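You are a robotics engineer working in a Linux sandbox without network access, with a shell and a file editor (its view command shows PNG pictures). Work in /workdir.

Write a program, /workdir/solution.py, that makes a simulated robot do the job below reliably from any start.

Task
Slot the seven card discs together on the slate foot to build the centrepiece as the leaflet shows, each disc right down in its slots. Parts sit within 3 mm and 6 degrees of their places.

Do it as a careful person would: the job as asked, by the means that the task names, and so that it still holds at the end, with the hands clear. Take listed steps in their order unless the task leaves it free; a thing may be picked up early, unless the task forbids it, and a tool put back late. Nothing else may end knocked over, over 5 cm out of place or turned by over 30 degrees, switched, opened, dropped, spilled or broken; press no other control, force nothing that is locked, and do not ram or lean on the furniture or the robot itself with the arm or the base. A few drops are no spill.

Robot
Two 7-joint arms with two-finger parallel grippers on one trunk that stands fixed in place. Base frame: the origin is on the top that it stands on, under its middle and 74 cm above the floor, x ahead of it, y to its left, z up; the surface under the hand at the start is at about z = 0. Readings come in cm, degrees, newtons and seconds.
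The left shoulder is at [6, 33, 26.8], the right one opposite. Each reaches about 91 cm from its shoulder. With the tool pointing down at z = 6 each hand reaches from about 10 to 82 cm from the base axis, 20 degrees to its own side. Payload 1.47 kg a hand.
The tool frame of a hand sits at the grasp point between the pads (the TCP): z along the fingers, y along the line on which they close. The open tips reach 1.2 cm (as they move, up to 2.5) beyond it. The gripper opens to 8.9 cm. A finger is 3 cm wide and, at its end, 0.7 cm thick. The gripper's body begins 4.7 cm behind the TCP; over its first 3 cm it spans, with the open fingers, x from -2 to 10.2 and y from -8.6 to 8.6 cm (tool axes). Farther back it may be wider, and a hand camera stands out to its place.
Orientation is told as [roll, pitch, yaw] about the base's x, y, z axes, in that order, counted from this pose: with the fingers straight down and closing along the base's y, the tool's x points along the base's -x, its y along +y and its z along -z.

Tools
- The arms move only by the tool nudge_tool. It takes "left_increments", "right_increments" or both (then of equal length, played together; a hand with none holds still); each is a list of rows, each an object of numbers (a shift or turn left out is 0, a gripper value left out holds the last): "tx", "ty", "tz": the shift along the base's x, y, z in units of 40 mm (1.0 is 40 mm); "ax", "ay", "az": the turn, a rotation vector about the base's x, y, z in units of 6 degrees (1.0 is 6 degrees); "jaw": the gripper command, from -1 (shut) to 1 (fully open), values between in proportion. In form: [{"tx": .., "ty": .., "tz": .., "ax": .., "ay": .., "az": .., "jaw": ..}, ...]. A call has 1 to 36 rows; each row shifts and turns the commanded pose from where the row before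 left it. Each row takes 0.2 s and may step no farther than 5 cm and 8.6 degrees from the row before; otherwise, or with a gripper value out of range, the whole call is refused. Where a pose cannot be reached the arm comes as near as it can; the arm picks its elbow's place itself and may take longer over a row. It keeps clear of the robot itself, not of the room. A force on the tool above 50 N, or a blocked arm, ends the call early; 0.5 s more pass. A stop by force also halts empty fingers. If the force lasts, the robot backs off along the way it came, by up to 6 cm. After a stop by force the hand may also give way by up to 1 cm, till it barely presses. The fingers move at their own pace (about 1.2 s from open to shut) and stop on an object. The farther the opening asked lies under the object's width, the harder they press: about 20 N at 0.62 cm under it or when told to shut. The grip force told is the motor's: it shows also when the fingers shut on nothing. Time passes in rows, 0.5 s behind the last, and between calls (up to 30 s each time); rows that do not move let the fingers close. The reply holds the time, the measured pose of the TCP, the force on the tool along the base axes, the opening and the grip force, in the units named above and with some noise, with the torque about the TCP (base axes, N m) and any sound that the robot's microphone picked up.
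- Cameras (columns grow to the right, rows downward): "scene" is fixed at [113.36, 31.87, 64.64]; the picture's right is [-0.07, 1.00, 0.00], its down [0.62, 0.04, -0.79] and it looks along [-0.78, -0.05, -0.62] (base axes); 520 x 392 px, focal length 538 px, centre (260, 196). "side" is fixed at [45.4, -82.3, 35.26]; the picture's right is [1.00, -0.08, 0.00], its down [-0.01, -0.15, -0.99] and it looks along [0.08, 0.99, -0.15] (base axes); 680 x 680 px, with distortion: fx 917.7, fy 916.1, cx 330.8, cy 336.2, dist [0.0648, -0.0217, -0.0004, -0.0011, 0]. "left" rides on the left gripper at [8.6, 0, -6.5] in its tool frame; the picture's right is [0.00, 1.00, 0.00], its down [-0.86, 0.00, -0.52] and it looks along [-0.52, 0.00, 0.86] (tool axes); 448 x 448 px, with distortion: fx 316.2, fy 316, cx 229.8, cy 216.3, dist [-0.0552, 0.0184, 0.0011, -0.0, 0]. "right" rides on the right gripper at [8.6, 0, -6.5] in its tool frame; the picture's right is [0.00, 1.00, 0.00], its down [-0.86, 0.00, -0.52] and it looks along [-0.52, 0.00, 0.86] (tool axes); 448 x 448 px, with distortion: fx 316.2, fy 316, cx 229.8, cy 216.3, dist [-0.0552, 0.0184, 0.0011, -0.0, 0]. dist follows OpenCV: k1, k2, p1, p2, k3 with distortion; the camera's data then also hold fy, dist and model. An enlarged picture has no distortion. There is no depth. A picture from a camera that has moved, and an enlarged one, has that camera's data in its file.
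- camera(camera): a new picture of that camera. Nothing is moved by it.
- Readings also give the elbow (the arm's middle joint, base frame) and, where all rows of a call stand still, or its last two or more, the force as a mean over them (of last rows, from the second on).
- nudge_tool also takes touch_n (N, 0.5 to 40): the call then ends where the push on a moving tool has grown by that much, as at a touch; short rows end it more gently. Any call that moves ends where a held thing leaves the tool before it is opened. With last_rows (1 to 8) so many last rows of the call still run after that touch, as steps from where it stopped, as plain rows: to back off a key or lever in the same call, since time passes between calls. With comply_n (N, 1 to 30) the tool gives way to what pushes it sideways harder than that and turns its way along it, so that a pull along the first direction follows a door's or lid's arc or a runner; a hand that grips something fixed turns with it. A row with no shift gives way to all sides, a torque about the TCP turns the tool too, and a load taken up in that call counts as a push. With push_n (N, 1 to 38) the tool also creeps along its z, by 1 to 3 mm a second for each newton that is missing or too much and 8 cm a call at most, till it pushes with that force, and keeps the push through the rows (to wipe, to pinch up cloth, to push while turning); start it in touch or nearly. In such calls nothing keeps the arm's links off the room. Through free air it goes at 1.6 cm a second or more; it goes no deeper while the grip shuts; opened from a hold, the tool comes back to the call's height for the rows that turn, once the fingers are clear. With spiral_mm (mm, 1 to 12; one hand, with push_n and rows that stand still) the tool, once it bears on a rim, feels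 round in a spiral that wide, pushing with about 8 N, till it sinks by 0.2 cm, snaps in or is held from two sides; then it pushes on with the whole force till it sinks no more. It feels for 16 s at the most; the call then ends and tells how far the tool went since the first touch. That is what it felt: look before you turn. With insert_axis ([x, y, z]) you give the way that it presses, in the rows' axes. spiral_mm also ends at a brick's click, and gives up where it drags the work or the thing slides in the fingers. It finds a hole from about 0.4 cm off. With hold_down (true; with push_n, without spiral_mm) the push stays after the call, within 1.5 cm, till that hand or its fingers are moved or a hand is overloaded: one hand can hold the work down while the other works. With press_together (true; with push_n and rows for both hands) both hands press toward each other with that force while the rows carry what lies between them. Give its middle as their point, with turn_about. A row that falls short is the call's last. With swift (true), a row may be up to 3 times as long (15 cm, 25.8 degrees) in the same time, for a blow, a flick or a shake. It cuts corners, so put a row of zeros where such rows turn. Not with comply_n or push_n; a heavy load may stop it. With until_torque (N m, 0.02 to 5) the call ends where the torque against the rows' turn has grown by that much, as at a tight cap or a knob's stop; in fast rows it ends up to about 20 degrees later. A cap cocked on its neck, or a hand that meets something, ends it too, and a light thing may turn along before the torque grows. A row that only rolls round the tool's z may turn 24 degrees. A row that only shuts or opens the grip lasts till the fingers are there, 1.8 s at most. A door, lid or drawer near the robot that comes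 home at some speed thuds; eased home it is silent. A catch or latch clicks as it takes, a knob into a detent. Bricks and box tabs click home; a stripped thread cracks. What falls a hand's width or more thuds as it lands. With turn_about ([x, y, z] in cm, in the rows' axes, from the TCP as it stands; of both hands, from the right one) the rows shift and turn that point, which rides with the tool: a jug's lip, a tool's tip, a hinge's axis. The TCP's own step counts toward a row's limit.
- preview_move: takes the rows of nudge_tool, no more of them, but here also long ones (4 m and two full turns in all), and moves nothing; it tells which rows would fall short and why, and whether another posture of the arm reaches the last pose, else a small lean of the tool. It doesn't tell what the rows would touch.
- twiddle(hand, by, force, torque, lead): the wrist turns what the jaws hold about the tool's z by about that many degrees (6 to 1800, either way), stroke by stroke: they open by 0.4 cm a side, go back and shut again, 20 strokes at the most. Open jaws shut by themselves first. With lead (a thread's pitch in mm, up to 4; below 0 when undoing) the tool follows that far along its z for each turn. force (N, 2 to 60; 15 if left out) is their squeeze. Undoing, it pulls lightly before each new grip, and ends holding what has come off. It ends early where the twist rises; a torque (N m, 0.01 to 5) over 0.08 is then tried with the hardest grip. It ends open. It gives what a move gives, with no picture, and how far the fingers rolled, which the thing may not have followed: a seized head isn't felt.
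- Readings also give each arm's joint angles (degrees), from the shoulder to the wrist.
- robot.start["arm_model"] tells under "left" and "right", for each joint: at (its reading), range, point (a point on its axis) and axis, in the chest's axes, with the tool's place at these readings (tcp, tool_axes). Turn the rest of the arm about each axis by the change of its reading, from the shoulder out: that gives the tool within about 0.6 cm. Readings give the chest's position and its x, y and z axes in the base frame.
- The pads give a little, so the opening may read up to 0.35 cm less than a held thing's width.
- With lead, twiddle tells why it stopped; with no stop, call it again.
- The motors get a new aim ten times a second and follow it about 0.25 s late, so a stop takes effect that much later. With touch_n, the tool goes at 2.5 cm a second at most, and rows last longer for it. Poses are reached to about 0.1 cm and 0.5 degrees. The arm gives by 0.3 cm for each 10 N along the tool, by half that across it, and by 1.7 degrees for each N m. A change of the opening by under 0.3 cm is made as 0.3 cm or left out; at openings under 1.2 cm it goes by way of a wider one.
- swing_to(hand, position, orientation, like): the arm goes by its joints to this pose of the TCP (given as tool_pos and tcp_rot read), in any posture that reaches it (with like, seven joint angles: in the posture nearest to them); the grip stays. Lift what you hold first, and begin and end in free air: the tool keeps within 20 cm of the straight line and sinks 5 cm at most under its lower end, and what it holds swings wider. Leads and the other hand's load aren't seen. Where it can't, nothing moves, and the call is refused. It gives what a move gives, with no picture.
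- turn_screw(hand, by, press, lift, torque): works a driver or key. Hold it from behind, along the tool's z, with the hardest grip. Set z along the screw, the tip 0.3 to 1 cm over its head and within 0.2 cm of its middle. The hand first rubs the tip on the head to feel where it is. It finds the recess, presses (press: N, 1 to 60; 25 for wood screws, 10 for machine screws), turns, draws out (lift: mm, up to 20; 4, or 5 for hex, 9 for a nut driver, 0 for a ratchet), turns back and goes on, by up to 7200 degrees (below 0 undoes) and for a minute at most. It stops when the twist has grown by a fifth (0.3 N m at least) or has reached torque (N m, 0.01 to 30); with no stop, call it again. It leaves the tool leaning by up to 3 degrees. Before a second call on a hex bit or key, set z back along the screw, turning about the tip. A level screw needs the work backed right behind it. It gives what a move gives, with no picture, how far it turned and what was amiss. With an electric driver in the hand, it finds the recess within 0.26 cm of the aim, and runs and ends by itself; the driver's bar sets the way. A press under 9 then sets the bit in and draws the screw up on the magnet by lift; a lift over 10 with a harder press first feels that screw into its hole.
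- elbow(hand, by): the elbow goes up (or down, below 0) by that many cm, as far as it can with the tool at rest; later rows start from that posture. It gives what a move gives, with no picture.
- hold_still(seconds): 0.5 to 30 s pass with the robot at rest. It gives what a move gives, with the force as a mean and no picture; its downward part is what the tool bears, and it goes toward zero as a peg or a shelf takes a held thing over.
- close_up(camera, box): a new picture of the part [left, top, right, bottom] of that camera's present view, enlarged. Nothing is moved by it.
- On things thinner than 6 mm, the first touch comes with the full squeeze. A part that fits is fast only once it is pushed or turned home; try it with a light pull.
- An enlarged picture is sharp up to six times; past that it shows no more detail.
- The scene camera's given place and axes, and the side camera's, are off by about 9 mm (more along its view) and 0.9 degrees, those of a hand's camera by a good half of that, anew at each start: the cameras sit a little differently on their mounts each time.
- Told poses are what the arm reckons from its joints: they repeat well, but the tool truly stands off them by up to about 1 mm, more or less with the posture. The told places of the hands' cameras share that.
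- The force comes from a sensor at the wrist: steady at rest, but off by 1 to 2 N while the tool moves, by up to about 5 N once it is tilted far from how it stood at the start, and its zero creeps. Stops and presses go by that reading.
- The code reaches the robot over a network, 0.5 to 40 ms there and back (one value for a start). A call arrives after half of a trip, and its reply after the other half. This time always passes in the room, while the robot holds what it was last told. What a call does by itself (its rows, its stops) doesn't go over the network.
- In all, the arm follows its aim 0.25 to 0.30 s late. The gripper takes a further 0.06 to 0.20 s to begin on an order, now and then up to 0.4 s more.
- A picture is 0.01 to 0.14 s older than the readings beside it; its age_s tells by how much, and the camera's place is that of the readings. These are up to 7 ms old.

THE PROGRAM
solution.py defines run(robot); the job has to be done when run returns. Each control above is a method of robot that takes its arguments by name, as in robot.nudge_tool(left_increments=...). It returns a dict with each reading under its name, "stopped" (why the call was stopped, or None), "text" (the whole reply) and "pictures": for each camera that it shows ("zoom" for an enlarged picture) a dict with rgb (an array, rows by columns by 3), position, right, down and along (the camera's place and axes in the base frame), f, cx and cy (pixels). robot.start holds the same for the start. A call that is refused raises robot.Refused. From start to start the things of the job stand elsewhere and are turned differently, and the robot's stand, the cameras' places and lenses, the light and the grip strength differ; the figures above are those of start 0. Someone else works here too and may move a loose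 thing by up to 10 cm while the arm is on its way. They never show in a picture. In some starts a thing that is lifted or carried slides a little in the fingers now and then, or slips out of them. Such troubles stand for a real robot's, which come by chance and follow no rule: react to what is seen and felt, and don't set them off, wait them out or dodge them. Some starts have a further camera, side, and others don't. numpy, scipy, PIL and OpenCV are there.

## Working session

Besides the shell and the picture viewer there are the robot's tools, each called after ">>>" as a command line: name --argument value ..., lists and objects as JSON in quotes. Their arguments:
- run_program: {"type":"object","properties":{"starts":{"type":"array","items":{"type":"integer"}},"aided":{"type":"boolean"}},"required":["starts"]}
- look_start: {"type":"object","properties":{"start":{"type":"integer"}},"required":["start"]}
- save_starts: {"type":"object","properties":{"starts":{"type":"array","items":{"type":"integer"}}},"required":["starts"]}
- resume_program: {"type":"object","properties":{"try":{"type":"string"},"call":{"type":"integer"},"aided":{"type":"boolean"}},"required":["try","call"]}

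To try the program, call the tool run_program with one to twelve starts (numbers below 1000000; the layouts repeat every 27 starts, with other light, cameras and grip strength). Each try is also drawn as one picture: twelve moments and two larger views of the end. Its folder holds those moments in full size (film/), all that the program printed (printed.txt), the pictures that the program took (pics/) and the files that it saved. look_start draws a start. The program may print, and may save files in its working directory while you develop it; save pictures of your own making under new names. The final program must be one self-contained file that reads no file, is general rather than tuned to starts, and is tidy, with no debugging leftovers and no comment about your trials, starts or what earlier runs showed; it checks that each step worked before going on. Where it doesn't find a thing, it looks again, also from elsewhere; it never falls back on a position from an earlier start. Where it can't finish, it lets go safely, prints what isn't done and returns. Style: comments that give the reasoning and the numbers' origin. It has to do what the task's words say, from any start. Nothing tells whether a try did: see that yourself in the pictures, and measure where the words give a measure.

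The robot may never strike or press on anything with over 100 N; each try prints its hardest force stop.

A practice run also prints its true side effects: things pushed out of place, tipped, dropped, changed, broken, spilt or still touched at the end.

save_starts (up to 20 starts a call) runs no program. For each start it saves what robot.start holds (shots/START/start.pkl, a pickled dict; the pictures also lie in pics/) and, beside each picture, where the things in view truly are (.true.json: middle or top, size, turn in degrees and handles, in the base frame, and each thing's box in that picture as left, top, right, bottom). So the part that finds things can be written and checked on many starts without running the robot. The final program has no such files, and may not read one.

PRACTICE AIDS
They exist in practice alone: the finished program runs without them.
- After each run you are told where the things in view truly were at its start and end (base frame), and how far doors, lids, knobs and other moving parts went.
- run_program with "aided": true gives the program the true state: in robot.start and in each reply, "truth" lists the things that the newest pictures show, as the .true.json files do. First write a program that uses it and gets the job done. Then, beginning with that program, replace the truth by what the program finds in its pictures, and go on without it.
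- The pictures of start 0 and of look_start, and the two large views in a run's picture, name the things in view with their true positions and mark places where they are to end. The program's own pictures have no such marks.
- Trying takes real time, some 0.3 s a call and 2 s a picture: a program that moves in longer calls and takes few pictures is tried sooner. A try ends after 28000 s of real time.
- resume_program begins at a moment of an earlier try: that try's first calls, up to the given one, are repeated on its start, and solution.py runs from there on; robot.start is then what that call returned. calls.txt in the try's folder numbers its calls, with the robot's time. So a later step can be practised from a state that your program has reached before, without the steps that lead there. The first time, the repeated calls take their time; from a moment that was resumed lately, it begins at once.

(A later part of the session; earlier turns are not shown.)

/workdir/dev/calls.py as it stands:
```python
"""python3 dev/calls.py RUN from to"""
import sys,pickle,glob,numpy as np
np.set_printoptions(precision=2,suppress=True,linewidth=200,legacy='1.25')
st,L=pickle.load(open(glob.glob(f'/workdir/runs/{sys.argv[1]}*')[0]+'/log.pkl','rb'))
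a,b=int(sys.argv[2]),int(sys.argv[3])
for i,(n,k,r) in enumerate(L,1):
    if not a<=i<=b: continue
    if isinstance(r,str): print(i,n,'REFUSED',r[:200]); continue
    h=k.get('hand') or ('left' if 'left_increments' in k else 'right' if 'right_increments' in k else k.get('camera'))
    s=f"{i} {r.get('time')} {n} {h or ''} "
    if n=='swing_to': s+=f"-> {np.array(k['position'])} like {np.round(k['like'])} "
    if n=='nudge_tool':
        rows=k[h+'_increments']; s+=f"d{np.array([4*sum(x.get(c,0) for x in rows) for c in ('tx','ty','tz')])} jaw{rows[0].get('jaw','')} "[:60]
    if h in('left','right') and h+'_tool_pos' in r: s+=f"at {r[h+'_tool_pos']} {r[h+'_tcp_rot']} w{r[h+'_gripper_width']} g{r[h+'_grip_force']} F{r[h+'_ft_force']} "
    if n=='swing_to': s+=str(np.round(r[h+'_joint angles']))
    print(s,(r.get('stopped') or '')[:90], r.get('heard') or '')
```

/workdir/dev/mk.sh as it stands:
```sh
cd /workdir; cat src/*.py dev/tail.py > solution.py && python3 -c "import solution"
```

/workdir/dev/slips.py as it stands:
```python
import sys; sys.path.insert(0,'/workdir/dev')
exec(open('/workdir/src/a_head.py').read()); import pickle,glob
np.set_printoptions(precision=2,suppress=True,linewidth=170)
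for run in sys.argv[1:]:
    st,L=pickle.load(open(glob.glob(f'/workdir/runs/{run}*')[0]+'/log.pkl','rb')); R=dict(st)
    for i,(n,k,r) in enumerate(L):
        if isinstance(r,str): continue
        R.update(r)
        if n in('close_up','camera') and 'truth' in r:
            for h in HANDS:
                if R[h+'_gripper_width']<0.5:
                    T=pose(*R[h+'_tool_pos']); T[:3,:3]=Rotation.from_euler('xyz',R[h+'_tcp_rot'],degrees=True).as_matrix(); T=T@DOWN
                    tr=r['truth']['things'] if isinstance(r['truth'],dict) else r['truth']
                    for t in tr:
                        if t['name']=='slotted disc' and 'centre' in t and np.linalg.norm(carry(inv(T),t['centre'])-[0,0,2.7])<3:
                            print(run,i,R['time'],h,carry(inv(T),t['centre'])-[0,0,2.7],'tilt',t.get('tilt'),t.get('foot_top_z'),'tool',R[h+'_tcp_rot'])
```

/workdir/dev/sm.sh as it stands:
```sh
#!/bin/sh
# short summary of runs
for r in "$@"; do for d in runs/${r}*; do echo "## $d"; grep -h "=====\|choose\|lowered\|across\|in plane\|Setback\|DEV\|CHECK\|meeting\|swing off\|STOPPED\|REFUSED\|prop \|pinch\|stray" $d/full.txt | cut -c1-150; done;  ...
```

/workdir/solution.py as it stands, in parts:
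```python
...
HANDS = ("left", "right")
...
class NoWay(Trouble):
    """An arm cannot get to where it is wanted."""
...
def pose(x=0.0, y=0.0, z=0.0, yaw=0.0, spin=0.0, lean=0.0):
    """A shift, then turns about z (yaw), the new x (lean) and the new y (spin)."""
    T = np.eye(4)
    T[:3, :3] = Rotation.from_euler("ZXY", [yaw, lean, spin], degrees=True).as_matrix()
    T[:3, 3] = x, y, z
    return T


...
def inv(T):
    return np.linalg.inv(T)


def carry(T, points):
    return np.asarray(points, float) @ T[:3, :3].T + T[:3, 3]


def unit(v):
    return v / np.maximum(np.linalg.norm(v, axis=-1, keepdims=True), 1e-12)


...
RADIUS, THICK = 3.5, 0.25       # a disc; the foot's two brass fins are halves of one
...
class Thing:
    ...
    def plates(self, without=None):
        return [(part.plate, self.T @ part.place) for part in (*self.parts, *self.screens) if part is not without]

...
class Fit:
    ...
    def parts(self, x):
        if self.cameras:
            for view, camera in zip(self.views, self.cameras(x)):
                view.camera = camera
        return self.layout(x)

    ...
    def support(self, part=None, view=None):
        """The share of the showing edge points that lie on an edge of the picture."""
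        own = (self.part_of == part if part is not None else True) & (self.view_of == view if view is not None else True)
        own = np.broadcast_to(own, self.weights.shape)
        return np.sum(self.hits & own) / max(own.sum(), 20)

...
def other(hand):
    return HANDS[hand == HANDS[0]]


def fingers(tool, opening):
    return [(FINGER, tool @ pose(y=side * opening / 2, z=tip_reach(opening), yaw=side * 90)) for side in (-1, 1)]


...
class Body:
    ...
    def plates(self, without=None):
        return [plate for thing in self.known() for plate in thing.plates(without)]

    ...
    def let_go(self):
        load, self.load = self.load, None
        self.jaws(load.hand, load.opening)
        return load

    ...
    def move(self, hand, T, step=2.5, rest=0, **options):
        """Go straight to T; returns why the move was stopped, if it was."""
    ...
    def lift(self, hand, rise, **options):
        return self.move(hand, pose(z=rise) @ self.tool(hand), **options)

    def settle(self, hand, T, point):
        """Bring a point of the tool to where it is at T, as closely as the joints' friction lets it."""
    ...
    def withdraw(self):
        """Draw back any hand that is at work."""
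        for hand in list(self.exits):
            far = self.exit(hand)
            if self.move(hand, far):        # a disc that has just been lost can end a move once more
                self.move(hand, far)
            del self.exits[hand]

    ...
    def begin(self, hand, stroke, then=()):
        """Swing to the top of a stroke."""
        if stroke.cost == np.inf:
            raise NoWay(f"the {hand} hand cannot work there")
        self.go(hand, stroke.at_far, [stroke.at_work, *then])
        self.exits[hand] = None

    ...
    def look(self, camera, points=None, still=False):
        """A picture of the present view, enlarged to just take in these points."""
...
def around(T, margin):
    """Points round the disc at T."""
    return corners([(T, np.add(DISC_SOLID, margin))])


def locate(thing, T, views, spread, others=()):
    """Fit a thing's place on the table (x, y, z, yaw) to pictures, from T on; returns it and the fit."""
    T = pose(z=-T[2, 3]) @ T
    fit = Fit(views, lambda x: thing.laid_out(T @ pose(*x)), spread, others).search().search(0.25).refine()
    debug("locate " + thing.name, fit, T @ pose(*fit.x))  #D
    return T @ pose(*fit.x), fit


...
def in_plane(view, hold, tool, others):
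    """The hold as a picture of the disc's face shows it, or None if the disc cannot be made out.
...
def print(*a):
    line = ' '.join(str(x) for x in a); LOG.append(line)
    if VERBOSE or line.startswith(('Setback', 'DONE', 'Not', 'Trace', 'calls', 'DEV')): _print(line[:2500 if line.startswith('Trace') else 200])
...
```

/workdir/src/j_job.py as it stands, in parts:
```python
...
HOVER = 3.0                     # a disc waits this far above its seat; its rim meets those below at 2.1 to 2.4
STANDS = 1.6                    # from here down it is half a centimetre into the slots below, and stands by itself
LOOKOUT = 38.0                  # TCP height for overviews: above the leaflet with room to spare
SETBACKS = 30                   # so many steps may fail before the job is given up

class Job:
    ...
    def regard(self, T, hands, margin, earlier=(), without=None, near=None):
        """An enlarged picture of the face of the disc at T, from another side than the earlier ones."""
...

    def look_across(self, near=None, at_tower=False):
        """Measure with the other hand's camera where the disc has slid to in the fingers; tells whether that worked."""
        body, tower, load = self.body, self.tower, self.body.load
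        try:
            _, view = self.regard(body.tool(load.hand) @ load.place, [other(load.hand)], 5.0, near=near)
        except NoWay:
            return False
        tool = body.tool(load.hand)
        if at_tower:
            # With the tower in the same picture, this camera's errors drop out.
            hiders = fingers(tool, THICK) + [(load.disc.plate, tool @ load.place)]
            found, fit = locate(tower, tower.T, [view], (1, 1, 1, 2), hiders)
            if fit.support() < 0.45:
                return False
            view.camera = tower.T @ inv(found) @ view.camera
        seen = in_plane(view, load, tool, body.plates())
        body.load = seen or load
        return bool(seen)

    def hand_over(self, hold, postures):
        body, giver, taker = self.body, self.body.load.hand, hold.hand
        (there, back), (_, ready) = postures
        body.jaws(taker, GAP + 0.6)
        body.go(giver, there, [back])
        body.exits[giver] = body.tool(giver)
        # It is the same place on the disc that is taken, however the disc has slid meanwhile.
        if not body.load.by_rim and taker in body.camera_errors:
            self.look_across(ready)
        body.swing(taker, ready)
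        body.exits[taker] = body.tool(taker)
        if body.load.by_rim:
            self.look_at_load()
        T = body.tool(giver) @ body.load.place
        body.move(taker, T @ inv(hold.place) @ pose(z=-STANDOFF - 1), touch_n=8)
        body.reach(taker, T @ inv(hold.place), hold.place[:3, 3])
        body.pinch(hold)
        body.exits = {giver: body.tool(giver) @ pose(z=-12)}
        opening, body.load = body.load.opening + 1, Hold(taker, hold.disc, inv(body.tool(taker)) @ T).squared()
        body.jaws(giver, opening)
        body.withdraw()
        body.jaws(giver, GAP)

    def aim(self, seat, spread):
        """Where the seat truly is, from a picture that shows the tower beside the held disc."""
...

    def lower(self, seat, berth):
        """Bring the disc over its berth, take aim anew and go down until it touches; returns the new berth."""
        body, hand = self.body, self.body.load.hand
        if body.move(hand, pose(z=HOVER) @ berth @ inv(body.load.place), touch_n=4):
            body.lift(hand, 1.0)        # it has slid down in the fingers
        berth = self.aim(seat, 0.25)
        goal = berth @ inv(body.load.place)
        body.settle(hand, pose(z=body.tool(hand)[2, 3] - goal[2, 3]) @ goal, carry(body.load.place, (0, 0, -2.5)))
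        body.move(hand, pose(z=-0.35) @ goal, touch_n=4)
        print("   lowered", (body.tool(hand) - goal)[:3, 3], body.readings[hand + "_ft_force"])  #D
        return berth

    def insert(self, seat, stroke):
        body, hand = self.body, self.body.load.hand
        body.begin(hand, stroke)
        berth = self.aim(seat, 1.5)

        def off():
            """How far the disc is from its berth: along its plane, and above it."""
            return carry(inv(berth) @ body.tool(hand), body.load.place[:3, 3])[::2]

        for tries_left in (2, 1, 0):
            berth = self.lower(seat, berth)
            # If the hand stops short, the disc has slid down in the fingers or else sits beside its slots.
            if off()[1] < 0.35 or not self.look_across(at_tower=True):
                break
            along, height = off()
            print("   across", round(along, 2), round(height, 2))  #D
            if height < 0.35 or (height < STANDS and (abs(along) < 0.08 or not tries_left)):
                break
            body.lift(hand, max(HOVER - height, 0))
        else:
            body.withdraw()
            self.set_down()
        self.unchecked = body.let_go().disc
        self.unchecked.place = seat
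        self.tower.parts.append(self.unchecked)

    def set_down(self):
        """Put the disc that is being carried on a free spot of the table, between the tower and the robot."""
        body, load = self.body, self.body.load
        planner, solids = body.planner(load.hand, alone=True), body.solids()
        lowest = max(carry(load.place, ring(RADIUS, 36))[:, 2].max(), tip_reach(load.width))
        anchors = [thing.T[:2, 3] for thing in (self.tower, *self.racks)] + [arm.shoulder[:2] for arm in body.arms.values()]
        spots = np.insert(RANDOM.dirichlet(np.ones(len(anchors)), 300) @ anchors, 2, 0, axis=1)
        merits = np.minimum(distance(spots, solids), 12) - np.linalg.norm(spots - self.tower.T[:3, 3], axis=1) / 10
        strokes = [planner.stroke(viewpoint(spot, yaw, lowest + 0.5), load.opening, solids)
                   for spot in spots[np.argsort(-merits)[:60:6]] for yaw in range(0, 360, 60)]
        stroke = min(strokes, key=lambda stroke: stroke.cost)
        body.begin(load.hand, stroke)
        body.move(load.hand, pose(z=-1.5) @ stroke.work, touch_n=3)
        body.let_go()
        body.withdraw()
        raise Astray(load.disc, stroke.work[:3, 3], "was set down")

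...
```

View /workdir/runs/021_start1/film.png

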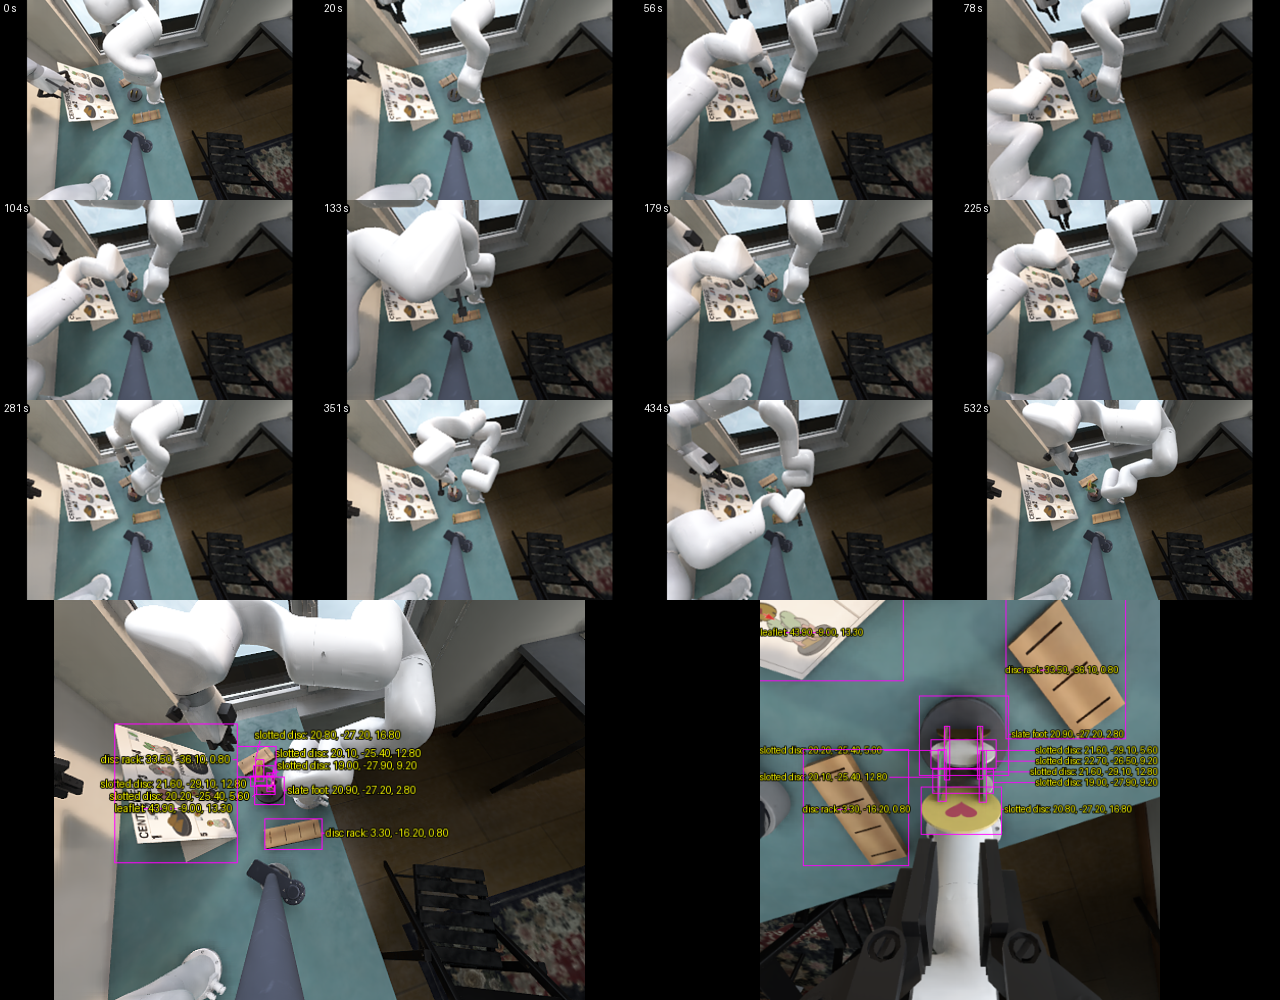

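```bash
cd /workdir && python3 dev/calls.py 021_start1 152 162 | cut -c1-260; echo; python3 dev/calls.py 021_start1 283 299 | cut -c1-260; echo; python3 dev/calls.py 021_start1 88 104 | cut -c1-260
```

```text
152 None close_up left   
153 232.8 nudge_tool left d[0 0 0] jaw-0.5955056179775281 at [30.22, -30.87, 18.17] [0.2, 0.0, -86.4] w1.8 g0.0 F[-0.2, -0.1, 0.3]   
154 235.7 swing_to right -> [ 33.09 -61.11  28.79] like [ 45. -20. -90. 105.   0.  95.   0.] at [33.07, -61.09, 28.78] [-21.0, -18.9, 142.0] w1.8 g0.1 F[0.3, 0.0, 0.2] [ 45. -20. -90. 105.  -0.  95.   0.]  
155 237.8 swing_to left -> [ 27.91 -27.51  29.36] like [ 69.  23.   7.  80. -16.  66.  94.] at [27.9, -27.5, 29.31] [12.0, 12.3, -164.6] w1.8 g0.0 F[-0.3, -0.2, 0.2] [ 68.  24.   8.  80. -17.  66.  94.]  
156 239.1 swing_to left -> [ 27.53 -39.39  17.14] like [ 76.  50.   6.  62. -38.  55.  72.] at [27.51, -39.34, 17.11] [-0.5, 31.8, 153.5] w1.8 g0.1 F[-0.1, -0.4, 0.4] [ 76.  49.   6.  62. -37.  55.  71.]  
157 241.8 nudge_tool left d[ 0.02 -0.05 -6.97] jaw at [27.6, -39.42, 11.68] [-0.3, 32.0, 153.6] w1.8 g0.1 F[-0.2, -0.1, 0.3]   
158 242.5 nudge_tool left d[-0.07  0.03 -1.54] jaw at [27.6, -39.42, 11.64] [-0.2, 31.9, 153.7] w1.8 g0.0 F[-0.3, -0.2, 0.5]   
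159 243.3 nudge_tool left d[-0.07  0.03 -1.5 ] jaw at [27.6, -39.41, 11.63] [-0.2, 31.9, 153.7] w1.8 g0.1 F[-0.3, -0.2, 0.5]   
160 244.0 nudge_tool left d[-0.07  0.02 -1.49] jaw at [27.6, -39.42, 11.63] [-0.2, 31.9, 153.7] w1.8 g0.1 F[-0.3, -0.2, 0.5]   
161 244.8 nudge_tool left d[-0.07  0.03 -1.49] jaw at [27.6, -39.42, 11.63] [-0.2, 31.9, 153.7] w1.8 g0.0 F[-0.3, -0.2, 0.5]   
162 245.9 nudge_tool left d[0. 0. 6.] jaw at [27.53, -39.34, 17.49] [-0.3, 31.8, 153.6] w1.8 g0.0 F[0.2, -0.3, 0.1]   

283 437.9 swing_to right -> [29.35  5.4  38.55] like [150.  -5. -90.  90.   0.  95.   0.] at [29.32, 5.29, 38.52] [-5.1, -5.3, -119.7] w1.8 g0.1 F[0.7, -0.2, 0.5] [151.  -6. -90.  90.  -1.  95.   1.]  
284 442.5 swing_to left -> [ -3.1 -21.5  20. ] like [  82.   18.   21.  100.   -9.   63. -124.] at [-3.07, -21.49, 19.99] [0.5, -1.5, -50.0] w0.24 g20.7 F[-0.7, -0.2, 0.2] [  84.   17.   18.  101.   -8.   62. -125.]  
285 444.9 swing_to left -> [ 8.1  -5.66 62.93] like [ 85. -17.   3.  74.  -3.  96. -37.] at [8.15, -5.6, 62.93] [-19.5, 19.0, 52.6] w0.24 g20.7 F[-0.6, -0.3, 0.3] [ 82. -17.   5.  74.  -2.  96. -38.]  
286 447.2 swing_to left -> [10.35 -4.25 13.72] like [ 68.   2.  11. 128.   8.  67.  19.] at [10.36, -4.21, 13.69] [0.3, -18.7, 123.3] w0.24 g21.0 F[-0.5, -0.5, 0.5] [ 68.   2.  11. 129.   8.  67.  19.]  
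287 swing_to REFUSED it found no way there; nothing moved
288 449.1 swing_to left -> [ 14.27 -14.85  27.29] like [74. 12.  3. 94.  5. 87. 44.] at [14.34, -14.83, 27.27] [-4.1, -12.8, 147.7] w0.24 g21.1 F[-0.4, 0.0, 0.5] [72. 12.  6. 94.  5. 87. 44.]  
289 450.5 swing_to left -> [10.39 -4.18 21.71] like [ 73.  -4.   6. 121.   8.  80.  20.] at [10.44, -4.14, 21.72] [0.1, -18.4, 123.3] w0.24 g20.6 F[-0.1, -0.5, 0.6] [ 70.  -4.   8. 121.   8.  80.  19.]  
290 swing_to REFUSED it found no way there; nothing moved
291 451.7 swing_to left -> [10.38 -4.09 21.67] like [ 70.  -4.   8. 121.   8.  80.  19.] at [10.43, -4.13, 21.71] [0.1, -18.4, 123.3] w0.24 g20.9 F[-0.2, -0.5, 0.5] [ 70.  -4.   8. 121.   8.  80.  19.]  
292 swing_to REFUSED it found no way there; nothing moved
293 454.0 swing_to right -> [27.19  4.27 50.91] like [ 85.  12. -36.  55.  12. 122.  -6.] at [27.2, 4.29, 50.87] [-3.8, -6.2, -118.6] w1.8 g0.1 F[0.4, 0.2, 0.1] [ 83.  12. -33.  55.  10. 122.  -6.]  
294 456.9 swing_to right -> [ 41.04 -43.81  40.36] like [ 15. -20. -30. 105.   0.  95.   0.] at [41.02, -43.79, 40.35] [-9.9, -2.6, 166.9] w1.8 g0.1 F[0.4, 0.2, 0.3] [ 14. -20. -29. 105.   0.  95.  -0.]  
295 459.3 swing_to left -> [ 21.55 -29.03  25.56] like [76. 36.  1. 63. -1. 82. 96.] at [21.61, -29.01, 25.55] [0.2, -0.1, -159.6] w0.24 g21.1 F[-0.6, 0.0, 0.5] [75. 35.  1. 63. -1. 81. 97.]  
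296 460.3 hold_still    
297 None close_up left   
298 464.3 nudge_tool left d[-0.04 -0.08 -6.99] jaw at [21.57, -29.05, 18.53] [0.0, 0.4, -159.6] w0.24 g21.2 F[-0.8, -0.5, 0.3]   
299 465.3 hold_still    

88 133.4 swing_to left -> [  0.99 -17.85  38.41] like [  95.    7.    1.   83.   -1.   89. -134.] at [0.97, -17.85, 38.5] [0.2, -1.6, -49.8] w1.8 g0.0 F[-0.4, -0.2, 0.0] [  91.    7.    6.   83.   -2.   89. -133.]  
89 134.8 swing_to left -> [  0.99 -17.85  18.41] like [  80.   10.   17.  113.   -5.   57. -130.] at [1.04, -17.84, 18.45] [0.0, -1.7, -49.8] w1.8 g0.1 F[-0.3, 0.0, -0.1] [  79.   10.   18.  113.   -5.   56. -130.]  
90 138.2 nudge_tool left d[-0.05 -0.01 -7.04] jaw at [0.97, -17.82, 11.41] [0.0, -1.7, -49.8] w1.8 g0.0 F[-0.6, 0.1, 0.4]   
91 139.2 hold_still    
92 None close_up left   
93 141.7 nudge_tool left d[ 0.08 -0.13 -4.48] jaw at [1.04, -17.96, 6.92] [0.5, -1.4, -49.8] w1.8 g0.0 F[-0.2, 0.1, 0.2]   
94 143.0 nudge_tool left d[0 0 0] jaw-1.0 at [1.03, -17.95, 6.91] [0.4, -1.4, -49.8] w0.24 g20.5 F[-0.1, -0.2, 0.2]   
95 145.2 nudge_tool left d[0. 0. 2.] jaw at [1.01, -18.02, 8.82] [0.5, -1.4, -49.8] w0.24 g20.4 F[0.1, -0.2, 0.1]   
96 146.3 nudge_tool left d[0. 0. 7.] jaw at [1.0, -17.92, 15.87] [0.5, -1.4, -49.8] w0.24 g20.0 F[-0.2, -0.1, 0.0]   
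97 147.4 swing_to right -> [ 44.43 -10.66  43.19] like [128. -14. -88.  81.  -9. 103.   7.] at [44.38, -10.63, 43.22] [-4.5, -3.8, -147.4] w1.8 g0.0 F[0.3, 0.2, 0.1] [128. -14. -87.  81.  -9. 102.   7.]  
98 149.4 swing_to right -> [29.35  5.4  38.55] like [150.  -5. -90.  90.   0.  95.   0.] at [29.47, 5.34, 38.6] [-5.0, -5.0, -119.7] w1.8 g0.0 F[0.1, 0.0, 0.2] [151.  -6. -90.  90.  -1.  95.   1.]  
99 152.4 swing_to left -> [  9.11 -13.2   26.26] like [ 76.  -2.  12. 114.  -4.  69. -31.] at [9.12, -13.19, 26.32] [-3.5, -2.5, 59.3] w0.24 g20.4 F[-0.2, -0.2, -0.2] [ 73.  -2.  15. 114.  -4.  69. -31.]  
100 155.6 swing_to left -> [ 21.58 -29.06  18.24] like [77. 36. -1. 74.  0. 70. 96.] at [21.55, -29.08, 18.23] [0.0, -0.1, -159.8] w0.24 g20.2 F[-0.1, 0.0, -0.2] [77. 36. -2. 74.  1. 70. 96.]  
101 156.6 hold_still    
102 None close_up left   
103 160.4 nudge_tool left d[ 0.02 -0.04 -7.01] jaw at [21.64, -29.07, 11.16] [-0.1, 0.4, -159.4] w0.24 g20.5 F[-0.2, -0.3, 0.4]   
104 161.4 hold_still    
```

```bash
cd /workdir && python3 dev/calls.py 021_start1 175 215 | cut -c1-260; python3 dev/slips.py 021_start1 | sed -n 10,22p
```

```text
175 262.9 hold_still    
176 None close_up right   
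177 264.8 swing_to right -> [ 20.84 -27.13  24.7 ] like [ 97. -95. -31. 155. -35. 116. -17.] at [20.84, -27.09, 24.69] [0.0, 0.0, -80.0] w1.8 g0.1 F[0.1, -0.2, 0.1] [ 92. -92. -30. 156. -33. 113. -21.]  
178 265.9 hold_still    
179 None close_up right   
180 269.8 swing_to right -> [ 31.63 -51.    25.03] like [-35. -32.   0. 142.   0.  70.  51.] at [31.62, -51.0, 25.11] [-0.1, -0.2, 93.8] w1.8 g0.0 F[0.2, 0.4, 0.3] [-35. -32.  -0. 142.   0.  70.  51.]  
181 270.8 hold_still    
182 None close_up right   
183 272.2 nudge_tool right d[0 0 0] jaw-0.5955056179775281 at [31.61, -51.01, 24.99] [-0.1, -0.2, 93.9] w1.8 g0.1 F[0.2, 0.3, 0.4]   
184 273.9 swing_to right -> [ 32.5  -41.74  18.31] like [-20. -24.   0. 146.   2.  71.   6.] at [32.52, -41.73, 18.32] [0.3, -13.4, 153.8] w1.8 g0.0 F[0.2, 0.0, 0.3] [-19. -24.   0. 146.   1.  71.   6.]  
185 277.3 nudge_tool right d[-0.02 -0.01 -7.01] jaw at [32.42, -41.71, 11.26] [-0.1, -13.3, 153.7] w1.8 g0.0 F[0.2, 0.0, 0.3]   
186 278.4 nudge_tool right d[ 0.05 -0.02  0.03] jaw at [32.56, -41.74, 11.35] [-0.1, -13.2, 153.7] w1.8 g0.0 F[0.2, 0.2, 0.3]   
187 279.6 nudge_tool right d[-0.04 -0.01 -0.02] jaw at [32.56, -41.74, 11.36] [-0.1, -13.2, 153.7] w1.8 g0.1 F[0.2, 0.1, 0.2]   
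188 280.7 nudge_tool right d[-0.04 -0.01 -0.03] jaw at [32.47, -41.81, 11.26] [-0.1, -13.2, 153.7] w1.8 g0.1 F[0.3, 0.1, 0.3]   
189 281.9 nudge_tool right d[0.01 0.04 0.03] jaw at [32.41, -41.72, 11.35] [-0.1, -13.2, 153.7] w1.8 g0.1 F[0.2, -0.1, 0.2]   
190 282.9 hold_still    
191 None close_up right   
192 285.4 nudge_tool right d[-0.84  0.46 -4.46] jaw at [31.63, -41.26, 6.87] [-0.1, -13.7, 153.9] w1.8 g0.1 F[0.5, 0.1, 0.5]   
193 286.5 nudge_tool right d[-0.03 -0.01  0.01] jaw at [31.64, -41.27, 6.89] [-0.1, -13.6, 153.9] w1.8 g0.0 F[0.4, 0.2, 0.4]   
194 287.7 nudge_tool right d[-0.04 -0.   -0.  ] jaw at [31.55, -41.28, 6.87] [-0.1, -13.6, 153.9] w1.8 g0.1 F[0.3, 0.1, 0.4]   
195 288.8 nudge_tool right d[0 0 0] jaw-1.0 at [31.55, -41.28, 6.87] [-0.1, -13.6, 153.9] w0.24 g21.0 F[0.2, 0.2, 0.4]   
196 290.2 nudge_tool right d[0. 0. 2.] jaw at [31.53, -41.3, 8.83] [-0.1, -13.6, 153.9] w0.24 g20.5 F[0.1, -0.1, 0.2]   
197 291.3 nudge_tool right d[0. 0. 7.] jaw at [31.53, -41.25, 15.84] [-0.1, -13.7, 153.9] w0.24 g20.6 F[0.2, 0.0, 0.1]   
198 294.4 swing_to right -> [ 18.7  -27.33  21.79] like [ 98. -84. -27. 162. -33. 115. -22.] at [18.69, -27.34, 21.74] [0.0, -15.1, -69.7] w0.24 g20.8 F[0.1, -0.1, 0.2] [ 94. -82. -25. 162. -32. 112. -26.]  
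199 295.5 hold_still    
200 None close_up right   
201 299.2 nudge_tool right d[ 0.08  0.03 -7.03] jaw at [18.74, -27.29, 14.76] [0.1, -15.0, -69.8] w0.24 g20.5 F[0.1, -0.1, 0.3]   
202 300.2 hold_still    
203 None close_up right   
204 301.7 nudge_tool right d[-0.   -0.03  0.  ] jaw at [18.74, -27.29, 14.78] [0.1, -15.0, -69.8] w0.24 g20.5 F[0.3, -0.1, 0.4]   
205 302.9 nudge_tool right d[-0.   -0.03  0.01] jaw at [18.77, -27.4, 14.76] [0.1, -15.1, -69.8] w0.24 g20.3 F[0.4, 0.0, 0.1]   
206 304.1 nudge_tool right d[-0.02  0.04  0.02] jaw at [18.73, -27.3, 14.78] [0.1, -15.0, -69.8] w0.24 g20.5 F[0.3, -0.1, 0.1]   
207 305.5 nudge_tool right d[ 0.02 -0.04 -3.41] jaw at [18.7, -27.28, 13.35] [0.0, -15.0, -69.8] w0.24 g20.9 F[-0.2, -0.2, 1.7]  stopped in row 2 (right hand): the force on the tool changed by as much as was asked; the  
208 316.4 swing_to left -> [20.68 -2.34 82.61] like [137.   2. -42.  31. -47. 101. -40.] at [20.64, -2.29, 82.6] [-58.0, 19.4, 63.7] w1.8 g0.0 F[0.2, -0.2, 0.2] [102.   1.  -3.  31. -50. 101. -39.]  
209 323.6 swing_to left -> [12.7   9.25 74.6 ] like [ 88. -10.  -5.  31.  -8. 127. -58.] at [12.68, 9.24, 74.64] [-29.5, 14.7, 41.4] w1.8 g0.1 F[0.2, 0.0, -0.1] [ 87. -10.  -4.  31.  -8. 127. -58.]  
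210 325.8 swing_to left -> [-10.98  18.52  60.67] like [113. -17.  29.  63. -14. 138. -68.] at [-10.94, 18.4, 60.68] [-3.7, -18.7, -17.6] w1.8 g0.0 F[-0.6, 0.0, 0.5] [110. -18.  31.  63. -14. 138. -69.]  
211 328.3 swing_to left -> [-25.22   7.78  53.52] like [163.  18. -11.  43. -25. 135. -93.] at [-25.21, 7.79, 53.52] [13.5, -24.2, -52.9] w1.8 g0.0 F[-0.2, -0.4, 0.5] [160.  17.  -5.  43. -27. 136. -92.]  
212 329.8 swing_to left -> [-25.14 -15.37  52.39] like [ 130.   20.   15.   55.  -47.   99. -105.] at [-25.06, -15.35, 52.37] [0.9, -41.1, -58.5] w1.8 g0.0 F[0.1, 0.2, 0.6] [ 129.   20.   16.   54.  -47.  100. -105.]  
213 331.3 swing_to left -> [-25.79  -4.23  41.27] like [152.  12. -13.  73. -19. 104. -63.] at [-25.73, -4.19, 41.24] [-2.7, -23.3, -19.4] w1.8 g0.1 F[0.2, -0.5, 0.8] [148.  12.  -7.  73. -20. 104. -63.]  
214 333.1 swing_to left -> [-13.84 -22.27  36.92] like [150.  51. -59.  46.  -3. 105. -88.] at [-13.75, -22.26, 36.89] [-0.2, -45.0, -9.4] w1.8 g0.1 F[-0.1, -0.1, 0.2] [149.  49. -54.  46.  -7. 105. -87.]  
215 334.1 hold_still    
021_start1 215 334.1 right [0.13 0.06 0.4 ] tilt 4 [6.6, 14.1] tool [0.1, -15.0, -69.8]
021_start1 245 381.0 right [-0.01  0.02  0.41] tilt 0 [15.8, 22.8] tool [0.0, -0.3, -159.7]
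021_start1 248 384.7 right [-0.02  0.03  0.38] tilt 0 [11.8, 18.8] tool [0.0, -0.3, -159.7]
021_start1 253 391.5 right [-0.03 -0.05  0.36] tilt 1 [9.3, 16.3] tool [0.0, 0.1, -159.2]
021_start1 296 460.3 left [0.01 0.01 0.14] tilt 1 [19.2, 26.3] tool [0.1, -0.1, -159.6]
021_start1 299 465.3 left [-0.01  0.06  0.05] tilt 0 [12.3, 19.2] tool [0.0, 0.4, -159.6]
021_start1 327 508.3 left [0.19 0.02 0.24] tilt 0 [20.1, 27.1] tool [0.1, -0.2, 110.3]
021_start1 330 512.0 left [ 0.13 -0.08  0.21] tilt 0 [16.1, 23.1] tool [0.1, 0.2, 110.3]
021_start1 334 516.7 left [ 0.15 -0.04  0.16] tilt 0 [14.1, 21.2] tool [0.1, 0.2, 110.3]
021_start1 338 519.8 left [ 0.18 -0.03  0.24] tilt 1 [16.2, 23.4] tool [0.3, -1.6, 109.8]
```

```bash
cd /workdir && python3 - <<'EOF'
def sub(f, a, b):
    s=open(f).read()
    assert s.count(a)==1, (f, a, s.count(a))
    open(f,'w').write(s.replace(a,b))
def between(f, a, b, new):
    s=open(f).read()
    i=s.index(a); j=s.index(b,i)
    open(f,'w').write(s[:i]+new+s[j:])
f='src/j_job.py'
sub(f,'''STANDS = 1.6                    # from here down it is half a centimetre into the slots below, and stands by itself
''','''STANDS = 1.6                    # from here down it is half a centimetre into the slots below, and stands by itself
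CAUGHT = 0.92                   # and from here its own slots' flares have caught, which lead it home once it is let go
''')
between(f,'    def look_across(self','    def hand_over(self','''    def views_across(self, cameras, near=None):
        """Pictures of the face of a disc that is held by its faces: by these fixed cameras, then by the other hand's."""
        body, load = self.body, self.body.load
        T = body.tool(load.hand) @ load.place
        for camera in cameras:
            if abs(unit(carry(inv(T), body.lenses[camera].camera[:3, 3]))[1]) > 0.35:
                yield body.look(camera, around(pose(z=-2) @ T, 5.5))
        with contextlib.suppress(NoWay):
            yield self.regard(T, [other(load.hand)], 5.0, near=near)[1]

    def look_across(self):
        """Measure, over the tower, where the disc has slid to in the fingers; tells whether that worked."""
        body, tower, load = self.body, self.tower, self.body.load
        for view in self.views_across([camera for camera in body.lenses if camera not in HANDS]):
            # With the tower in the same picture, the camera's errors drop out.
            tool = body.tool(load.hand)
            hiders = fingers(tool, THICK) + [(load.disc.plate, tool @ load.place)]
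            found, fit = locate(tower, tower.T, [view], (2.5, 2.5, 2.5, 2), hiders)
            view.camera = tower.T @ inv(found) @ view.camera
            seen = fit.support() > 0.55 and in_plane(view, load, tool, body.plates())
            if seen:
                body.load = seen
                return True
        return False

''')
sub(f,'''        if not body.load.by_rim and taker in body.camera_errors:
            self.look_across(ready)
''','''        if not body.load.by_rim and taker in body.camera_errors:
            for view in self.views_across((), ready):
                body.load = in_plane(view, body.load, body.tool(giver), []) or body.load
''')
between(f,'    def lower(self','    def set_down(self','''    def lower(self, seat, berth):
        """Bring the disc over its berth, take aim anew and go down until it touches; returns the new berth."""
        body, hand = self.body, self.body.load.hand
        if body.move(hand, pose(z=HOVER) @ berth @ inv(body.load.place), touch_n=4):
            body.lift(hand, 1.0)        # it has slid down in the fingers
        berth = self.aim(seat, 0.25)
        goal = berth @ inv(body.load.place)
        body.settle(hand, pose(z=body.tool(hand)[2, 3] - goal[2, 3]) @ goal, carry(body.load.place, MOUTHS))
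        touched = body.move(hand, pose(z=-0.35) @ goal, touch_n=4)
        print("   lowered", bool(touched), (body.tool(hand) - goal)[:3, 3], body.readings[hand + "_ft_force"])  #D
        if not touched and body.tool(hand)[2, 3] > goal[2, 3] + CAUGHT:
            raise NoWay(f"the {hand} arm falls short of the seat")
        return berth

    def insert(self, seat, stroke):
        body, hand = self.body, self.body.load.hand
        body.begin(hand, stroke)
        berth = self.aim(seat, 1.5)

        def off():
            """How far the mouths of the disc's slots are from their place: along its plane, and above it."""
            return (carry(inv(berth) @ body.tool(hand) @ body.load.place, MOUTHS) - MOUTHS)[::2]

        for tries_left in (2, 1, 0):
            berth = self.lower(seat, berth)
            # If the hand stops short, the disc has slid down in the fingers or else sits beside its slots.
            if off()[1] < CAUGHT or not self.look_across():
                break
            along, height = off()
            print("   across", round(along, 2), round(height, 2))  #D
            if height < CAUGHT or (height < STANDS and (abs(along) < 0.1 or not tries_left)):
                break
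            body.lift(hand, max(HOVER - height, 0))
        else:
            body.withdraw()
            self.set_down()
        self.unchecked = body.let_go().disc
        self.unchecked.place = seat
        self.tower.parts.append(self.unchecked)

''')
sub(f,'''LOOKOUT = 38.0 ''','''MOUTHS = (0, 0, -2.7)           # midway between the mouths of a disc's lower slots
LOOKOUT = 38.0 ''')
EOF
sh dev/mk.sh && python3 -c "exec(open('/workdir/solution.py').read())" && sed -i 's/in plane/in plane\\|locate foot.*zzz/' dev/sm.sh
```

```text
(no output)
```

>>> run_program --starts '[12,17,23,13,15,2]' --aided true

```text
start 12: the program ran to its end; ended at 487 s after 347 calls; force stops 0; side effects: none; picture: runs/022_start12/film.png
truly, at the start (base frame, cm): slate foot middle [27.3, -34.2, 2.8], turned -7.0 degrees; slotted disc middle [10.1, -16.9, 4.2], turned -29.0 degrees; slotted disc middle [47.1, -41.6, 4.2], turned -40.0 degrees; slotted disc middle [12.7, -12.1, 4.2], turned -29.0 degrees; slotted disc middle [40.0, -50.1, 4.2], turned -40.0 degrees; slotted disc middle [7.4, -21.8, 4.2], turned -29.0 degrees; slotted disc middle [43.5, -45.9, 4.2], turned -40.0 degrees; slotted disc middle [15.4, -7.3, 4.2], turned -29.0 degrees; leaflet middle [51.3, -4.5, 13.3], turned -55.0 degrees; disc rack middle [43.6, -45.9, 0.8], turned -40.0 degrees
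truly, at the end (base frame, cm): slate foot middle [27.3, -34.2, 2.8], turned -7.0 degrees; slotted disc middle [25.3, -34.0, 5.6], turned -97.0 degrees; slotted disc middle [29.3, -34.5, 5.6], turned -97.0 degrees; slotted disc middle [27.1, -36.2, 9.2], turned -7.0 degrees; slotted disc middle [27.6, -32.1, 9.2], turned -7.0 degrees; slotted disc middle [7.5, -21.8, 4.2], turned -29.0 degrees; slotted disc middle [29.4, -33.8, 13.2], turned 83.0 degrees; slotted disc middle [15.5, -7.3, 4.2], turned -29.0 degrees; disc rack middle [43.7, -45.9, 0.8], turned -40.0 degrees; leaflet middle [51.3, -4.5, 13.3], turned -55.0 degrees; disc rack middle [11.5, -14.6, 0.8], turned -29.0 degrees
truly, parts that move: window handle turns from 0 (shut) to 90 (open) degrees: 0 at the start, 0 to 0 on the way, 0 at the end
Setback: the rack for 4 was not found
DEV at call 43 83.0
Setback: no hand can get to a place to look from
DEV at call 64 109.0
Setback: no hand can get to a place to look from
DEV at call 73 118.5
Setback: the foot is not where it was
DEV at call 89 139.2
Setback: the foot is not where it was
DEV at call 104 162.4
Setback: the foot is not where it was
DEV at call 127 187.4
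Setback: the foot is not where it was
DEV at call 141 209.6
Setback: no hand can get to a place to look from
DEV at call 204 292.6
Setback: no hand can get to a place to look from
DEV at call 213 302.1
Setback: no hand can get to a place to look from
DEV at call 222 311.8
Setback: no hand can get to a place to look from
DEV at call 231 321.3
Traceback (most recent call last):
  File "solution.py", line 2292, in run
    _run(rec)
    ~~~~^^^^^
  File "solution.py", line 2232, in run
    Job(robot).build()
    ~~~~~~~~~~~~~~~~^^
  File "solution.py", line 2212, in build
    while self.step():
          ~~~~~~~~~^^
  File "solution.py", line 2186, in step
    self.check()
    ~~~~~~~~~~^^
  File "solution.py", line 2167, in check
    amiss, view = self.inspect([self.unchecked])
                  ~~~~~~~~~~~~^^^^^^^^^^^^^^^^^^
  File "solution.py", line 2162, in inspect
    amiss += [disc] * (fit.support() < 0.65 or not seated(disc, inv(seat) @ T))
             ~~~~~~~^~~~~~~~~~~~~~~~~~~~~~~~~~~~~~~~~~~~~~~~~~~~~~~~~~~~~~~~~~~
TypeError: can't multiply sequence by non-int of type 'numpy.bool'

calls 347 cpu 119

start 17: the program ran to its end; ended at 455 s after 296 calls; force stops 0; side effects: none; picture: runs/022_start17/film.png
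truly, at the start (base frame, cm): slate foot middle [17.6, 1.5, 2.8], turned 80.0 degrees; slotted disc middle [22.5, -17.0, 4.2], turned 121.0 degrees; slotted disc middle [8.2, 20.7, 4.2], turned 83.0 degrees; slotted disc middle [17.7, -19.8, 4.2], turned 121.0 degrees; slotted disc middle [19.1, 19.2, 4.2], turned 83.0 degrees; slotted disc middle [27.2, -14.2, 4.2], turned 121.0 degrees; slotted disc middle [13.6, 20.0, 4.2], turned 83.0 degrees; slotted disc middle [13.0, -22.6, 4.2], turned 121.0 degrees; window handle middle [49.4, 57.9, 28.7], turned to 0.0 degrees (shut 0.0, open 90.0); disc rack middle [13.6, 20.1, 0.8], turned 83.0 degrees
truly, at the end (base frame, cm): slate foot middle [17.5, 1.5, 2.8], turned 80.0 degrees; slotted disc middle [17.2, -0.5, 5.6], turned 170.0 degrees; slotted disc middle [17.9, 3.5, 5.6], turned 170.0 degrees; slotted disc middle [19.5, 1.2, 9.2], turned 80.0 degrees; slotted disc middle [15.6, 1.9, 9.2], turned 80.0 degrees; slotted disc middle [17.2, -0.5, 12.8], turned 170.0 degrees; slotted disc middle [17.9, 3.5, 12.8], turned -10.0 degrees; slotted disc middle [17.6, 1.5, 16.8], turned 80.0 degrees; disc rack middle [20.0, -18.3, 0.8], turned 121.0 degrees; disc rack middle [13.6, 20.1, 0.8], turned 83.0 degrees; window handle middle [49.4, 57.9, 28.7], turned to 0.0 degrees (shut 0.0, open 90.0)
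truly, parts that move: window handle turns from 0 (shut) to 90 (open) degrees: 0 at the start, 0 to 0 on the way, 0 at the end
DONE 454.5
calls 296 cpu 67

start 23: the program ran to its end; ended at 138 s after 96 calls; force stops 0; side effects: none; picture: runs/022_start23/film.png
truly, at the start (base frame, cm): slate foot middle [18.2, -3.0, 2.8], turned -96.0 degrees; slotted disc middle [21.5, 10.3, 4.2], turned -91.0 degrees; slotted disc middle [20.4, -22.3, 4.2], turned -95.0 degrees; slotted disc middle [27.0, 10.2, 4.2], turned -91.0 degrees; slotted disc middle [9.4, -21.3, 4.2], turned -95.0 degrees; slotted disc middle [16.0, 10.4, 4.2], turned -91.0 degrees; slotted disc middle [14.9, -21.8, 4.2], turned -95.0 degrees; slotted disc middle [32.5, 10.1, 4.2], turned -91.0 degrees; leaflet middle [51.5, -12.5, 13.3], turned -106.0 degrees; disc rack middle [24.3, 10.1, 0.8], turned -91.0 degrees; disc rack middle [14.9, -21.9, 0.8], turned -95.0 degrees
truly, at the end (base frame, cm): slate foot middle [18.2, -3.0, 2.8], turned -96.0 degrees; slotted disc middle [19.6, 10.6, 1.7], turned -97.0 degrees; slotted disc middle [18.4, -1.0, 5.6], turned -6.0 degrees; slotted disc middle [27.0, 10.2, 4.2], turned -91.0 degrees; slotted disc middle [9.4, -21.3, 4.2], turned -95.0 degrees; slotted disc middle [15.7, 10.4, 4.2], turned -91.0 degrees; slotted disc middle [14.9, -21.8, 4.2], turned -95.0 degrees; slotted disc middle [32.5, 10.1, 4.2], turned -91.0 degrees; disc rack middle [24.3, 10.1, 0.8], turned -91.0 degrees; disc rack middle [14.9, -21.9, 0.8], turned -95.0 degrees; leaflet middle [51.5, -12.5, 13.3], turned -106.0 degrees
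Setback: a pink disc has slipped out of the fingers
DEV at call 85 125.1
Setback: no pink disc can be taken hold of
DEV at call 96 138.1
Setback: no pink disc can be taken hold of
DEV at call 96 138.1
Setback: no pink disc can be taken hold of
DEV at call 96 138.1
Setback: no pink disc can be taken hold of
DEV at call 96 138.1
Setback: no pink disc can be taken hold of
DEV at call 96 138.1
Setback: no pink disc can be taken hold of
DEV at call 96 138.1
Setback: no pink disc can be taken hold of
DEV at call 96 138.1
Setback: no pink disc can be taken hold of
DEV at call 96 138.1
Setback: no pink disc can be taken hold of
DEV at call 96 138.1
Setback: no pink disc can be taken hold of
DEV at call 96 138.1
Setback: no pink disc can be taken hold of
DEV at call 96 138.1
Setback: no pink disc can be taken hold of
DEV at call 96 138.1
Setback: no pink disc can be taken hold of
DEV at call 96 138.1
Setback: no pink disc can be taken hold of
DEV at call 96 138.1
Setback: no pink disc can be taken hold of
DEV at call 96 138.1
Setback: no pink disc can be taken hold of
DEV at call 96 138.1
Setback: no pink disc can be taken hold of
DEV at call 96 138.1
Setback: no pink disc can be taken hold of
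DEV at call 96 138.1
Setback: no pink disc can be taken hold of
DEV at call 96 138.1
Setback: no pink disc can be taken hold of
DEV at call 96 138.1
Setback: no pink disc can be taken hold of
DEV at call 96 138.1
Setback: no pink disc can be taken hold of
DEV at call 96 138.1
Setback: no pink disc can be taken hold of
DEV at call 96 138.1
Setback: no pink disc can be taken hold of
DEV at call 96 138.1
Setback: no pink disc can be taken hold of
DEV at call 96 138.1
Setback: no pink disc can be taken hold of
DEV at call 96 138.1
Setback: no pink disc can be taken hold of
DEV at call 96 138.1
Setback: no pink disc can be taken hold of
DEV at call 96 138.1
Setback: no pink disc can be taken hold of
DEV at call 96 138.1
Not done: these discs are not in their slots: pink, grey, grey, green, green, gold
calls 96 cpu 72

start 13: the program ran to its end; ended at 461 s after 315 calls; force stops 0; side effects: none; picture: runs/022_start13/film.png
truly, at the start (base frame, cm): slate foot middle [16.4, 1.8, 2.8], turned -84.0 degrees; slotted disc middle [16.2, 17.5, 4.2], turned -76.0 degrees; slotted disc middle [27.8, -20.0, 4.2], turned -71.0 degrees; slotted disc middle [21.5, 18.9, 4.2], turned -76.0 degrees; slotted disc middle [17.4, -23.6, 4.2], turned -71.0 degrees; slotted disc middle [10.9, 16.2, 4.2], turned -76.0 degrees; slotted disc middle [22.6, -21.8, 4.2], turned -71.0 degrees; slotted disc middle [26.8, 20.3, 4.2], turned -76.0 degrees; leaflet middle [49.5, 6.5, 13.3], turned -76.0 degrees; disc rack middle [22.7, -21.9, 0.8], turned -71.0 degrees; disc rack middle [18.9, 18.1, 0.8], turned -76.0 degrees
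truly, at the end (base frame, cm): slate foot middle [16.4, 1.8, 2.8], turned -84.0 degrees; slotted disc middle [16.2, 3.8, 5.6], turned -174.0 degrees; slotted disc middle [16.6, -0.2, 5.6], turned 6.0 degrees; slotted disc middle [18.4, 2.0, 9.2], turned -84.0 degrees; slotted disc middle [14.5, 1.6, 9.2], turned -84.0 degrees; slotted disc middle [16.2, 3.8, 12.8], turned 6.0 degrees; slotted disc middle [16.7, -0.2, 12.8], turned 6.0 degrees; slotted disc middle [16.4, 1.8, 16.8], turned -84.0 degrees; leaflet middle [49.5, 6.5, 13.3], turned -76.0 degrees; disc rack middle [18.9, 18.1, 0.8], turned -76.0 degrees; disc rack middle [22.7, -21.9, 0.8], turned -71.0 degrees
Setback: a green disc has slipped out of the fingers
DEV at call 238 352.7
DONE 460.6
calls 315 cpu 56

start 15: the program ran to its end; ended at 427 s after 284 calls; force stops 0; side effects: none; picture: runs/022_start15/film.png
truly, at the start (base frame, cm): slate foot middle [22.5, -29.3, 2.8], turned -38.0 degrees; slotted disc middle [7.8, -13.6, 4.2], turned -67.0 degrees; slotted disc middle [39.8, -47.4, 4.2], turned -67.0 degrees; slotted disc middle [12.9, -11.5, 4.2], turned -67.0 degrees; slotted disc middle [29.7, -51.8, 4.2], turned -67.0 degrees; slotted disc middle [2.7, -15.7, 4.2], turned -67.0 degrees; slotted disc middle [34.8, -49.6, 4.2], turned -67.0 degrees; slotted disc middle [17.9, -9.3, 4.2], turned -67.0 degrees; leaflet middle [45.7, 0.3, 13.3], turned -24.0 degrees; disc rack middle [34.8, -49.7, 0.8], turned -67.0 degrees; disc rack middle [10.4, -12.6, 0.8], turned -67.0 degrees
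truly, at the end (base frame, cm): slate foot middle [22.5, -29.2, 2.8], turned -38.0 degrees; slotted disc middle [24.0, -30.5, 5.6], turned -128.0 degrees; slotted disc middle [20.9, -28.0, 5.6], turned 52.0 degrees; slotted disc middle [21.2, -30.8, 9.2], turned -38.0 degrees; slotted disc middle [23.7, -27.6, 9.2], turned 142.0 degrees; slotted disc middle [24.1, -30.4, 12.8], turned 51.0 degrees; slotted disc middle [20.9, -28.0, 12.8], turned 51.0 degrees; slotted disc middle [22.5, -29.2, 16.8], turned -38.0 degrees; leaflet middle [45.7, 0.3, 13.3], turned -24.0 degrees; disc rack middle [10.4, -12.6, 0.8], turned -67.0 degrees
DONE 426.8
calls 284 cpu 53

start 2: the program ran to its end; ended at 348 s after 255 calls; force stops 0; side effects: none; picture: runs/022_start2/film.png
truly, at the start (base frame, cm): slate foot middle [42.2, 27.1, 2.8], turned 25.0 degrees; slotted disc middle [34.0, 1.3, 4.2], turned 17.0 degrees; slotted disc middle [56.5, 36.3, 4.2], turned 47.0 degrees; slotted disc middle [32.4, 6.6, 4.2], turned 17.0 degrees; slotted disc middle [64.5, 28.8, 4.2], turned 47.0 degrees; slotted disc middle [35.6, -3.9, 4.2], turned 17.0 degrees; slotted disc middle [60.5, 32.6, 4.2], turned 47.0 degrees; slotted disc middle [30.7, 11.8, 4.2], turned 17.0 degrees; leaflet middle [35.7, 49.7, 13.3], turned 48.0 degrees; disc rack middle [33.3, 4.0, 0.8], turned 17.0 degrees; disc rack middle [60.6, 32.7, 0.8], turned 47.0 degrees
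truly, at the end (base frame, cm): slate foot middle [42.2, 27.1, 2.8], turned 25.0 degrees; slotted disc middle [40.4, 26.2, 5.6], turned -65.0 degrees; slotted disc middle [44.0, 28.0, 5.6], turned -65.0 degrees; slotted disc middle [43.0, 25.3, 9.2], turned 26.0 degrees; slotted disc middle [41.3, 28.9, 9.2], turned 26.0 degrees; slotted disc middle [40.4, 26.2, 12.8], turned -64.0 degrees; slotted disc middle [44.0, 28.0, 12.8], turned -64.0 degrees; slotted disc middle [42.2, 27.1, 16.8], turned 26.0 degrees; disc rack middle [60.6, 32.6, 0.8], turned 47.0 degrees; leaflet middle [35.7, 49.7, 13.3], turned 48.0 degrees; disc rack middle [33.3, 3.9, 0.8], turned 17.0 degrees
DONE 348.2
calls 255 cpu 42
```

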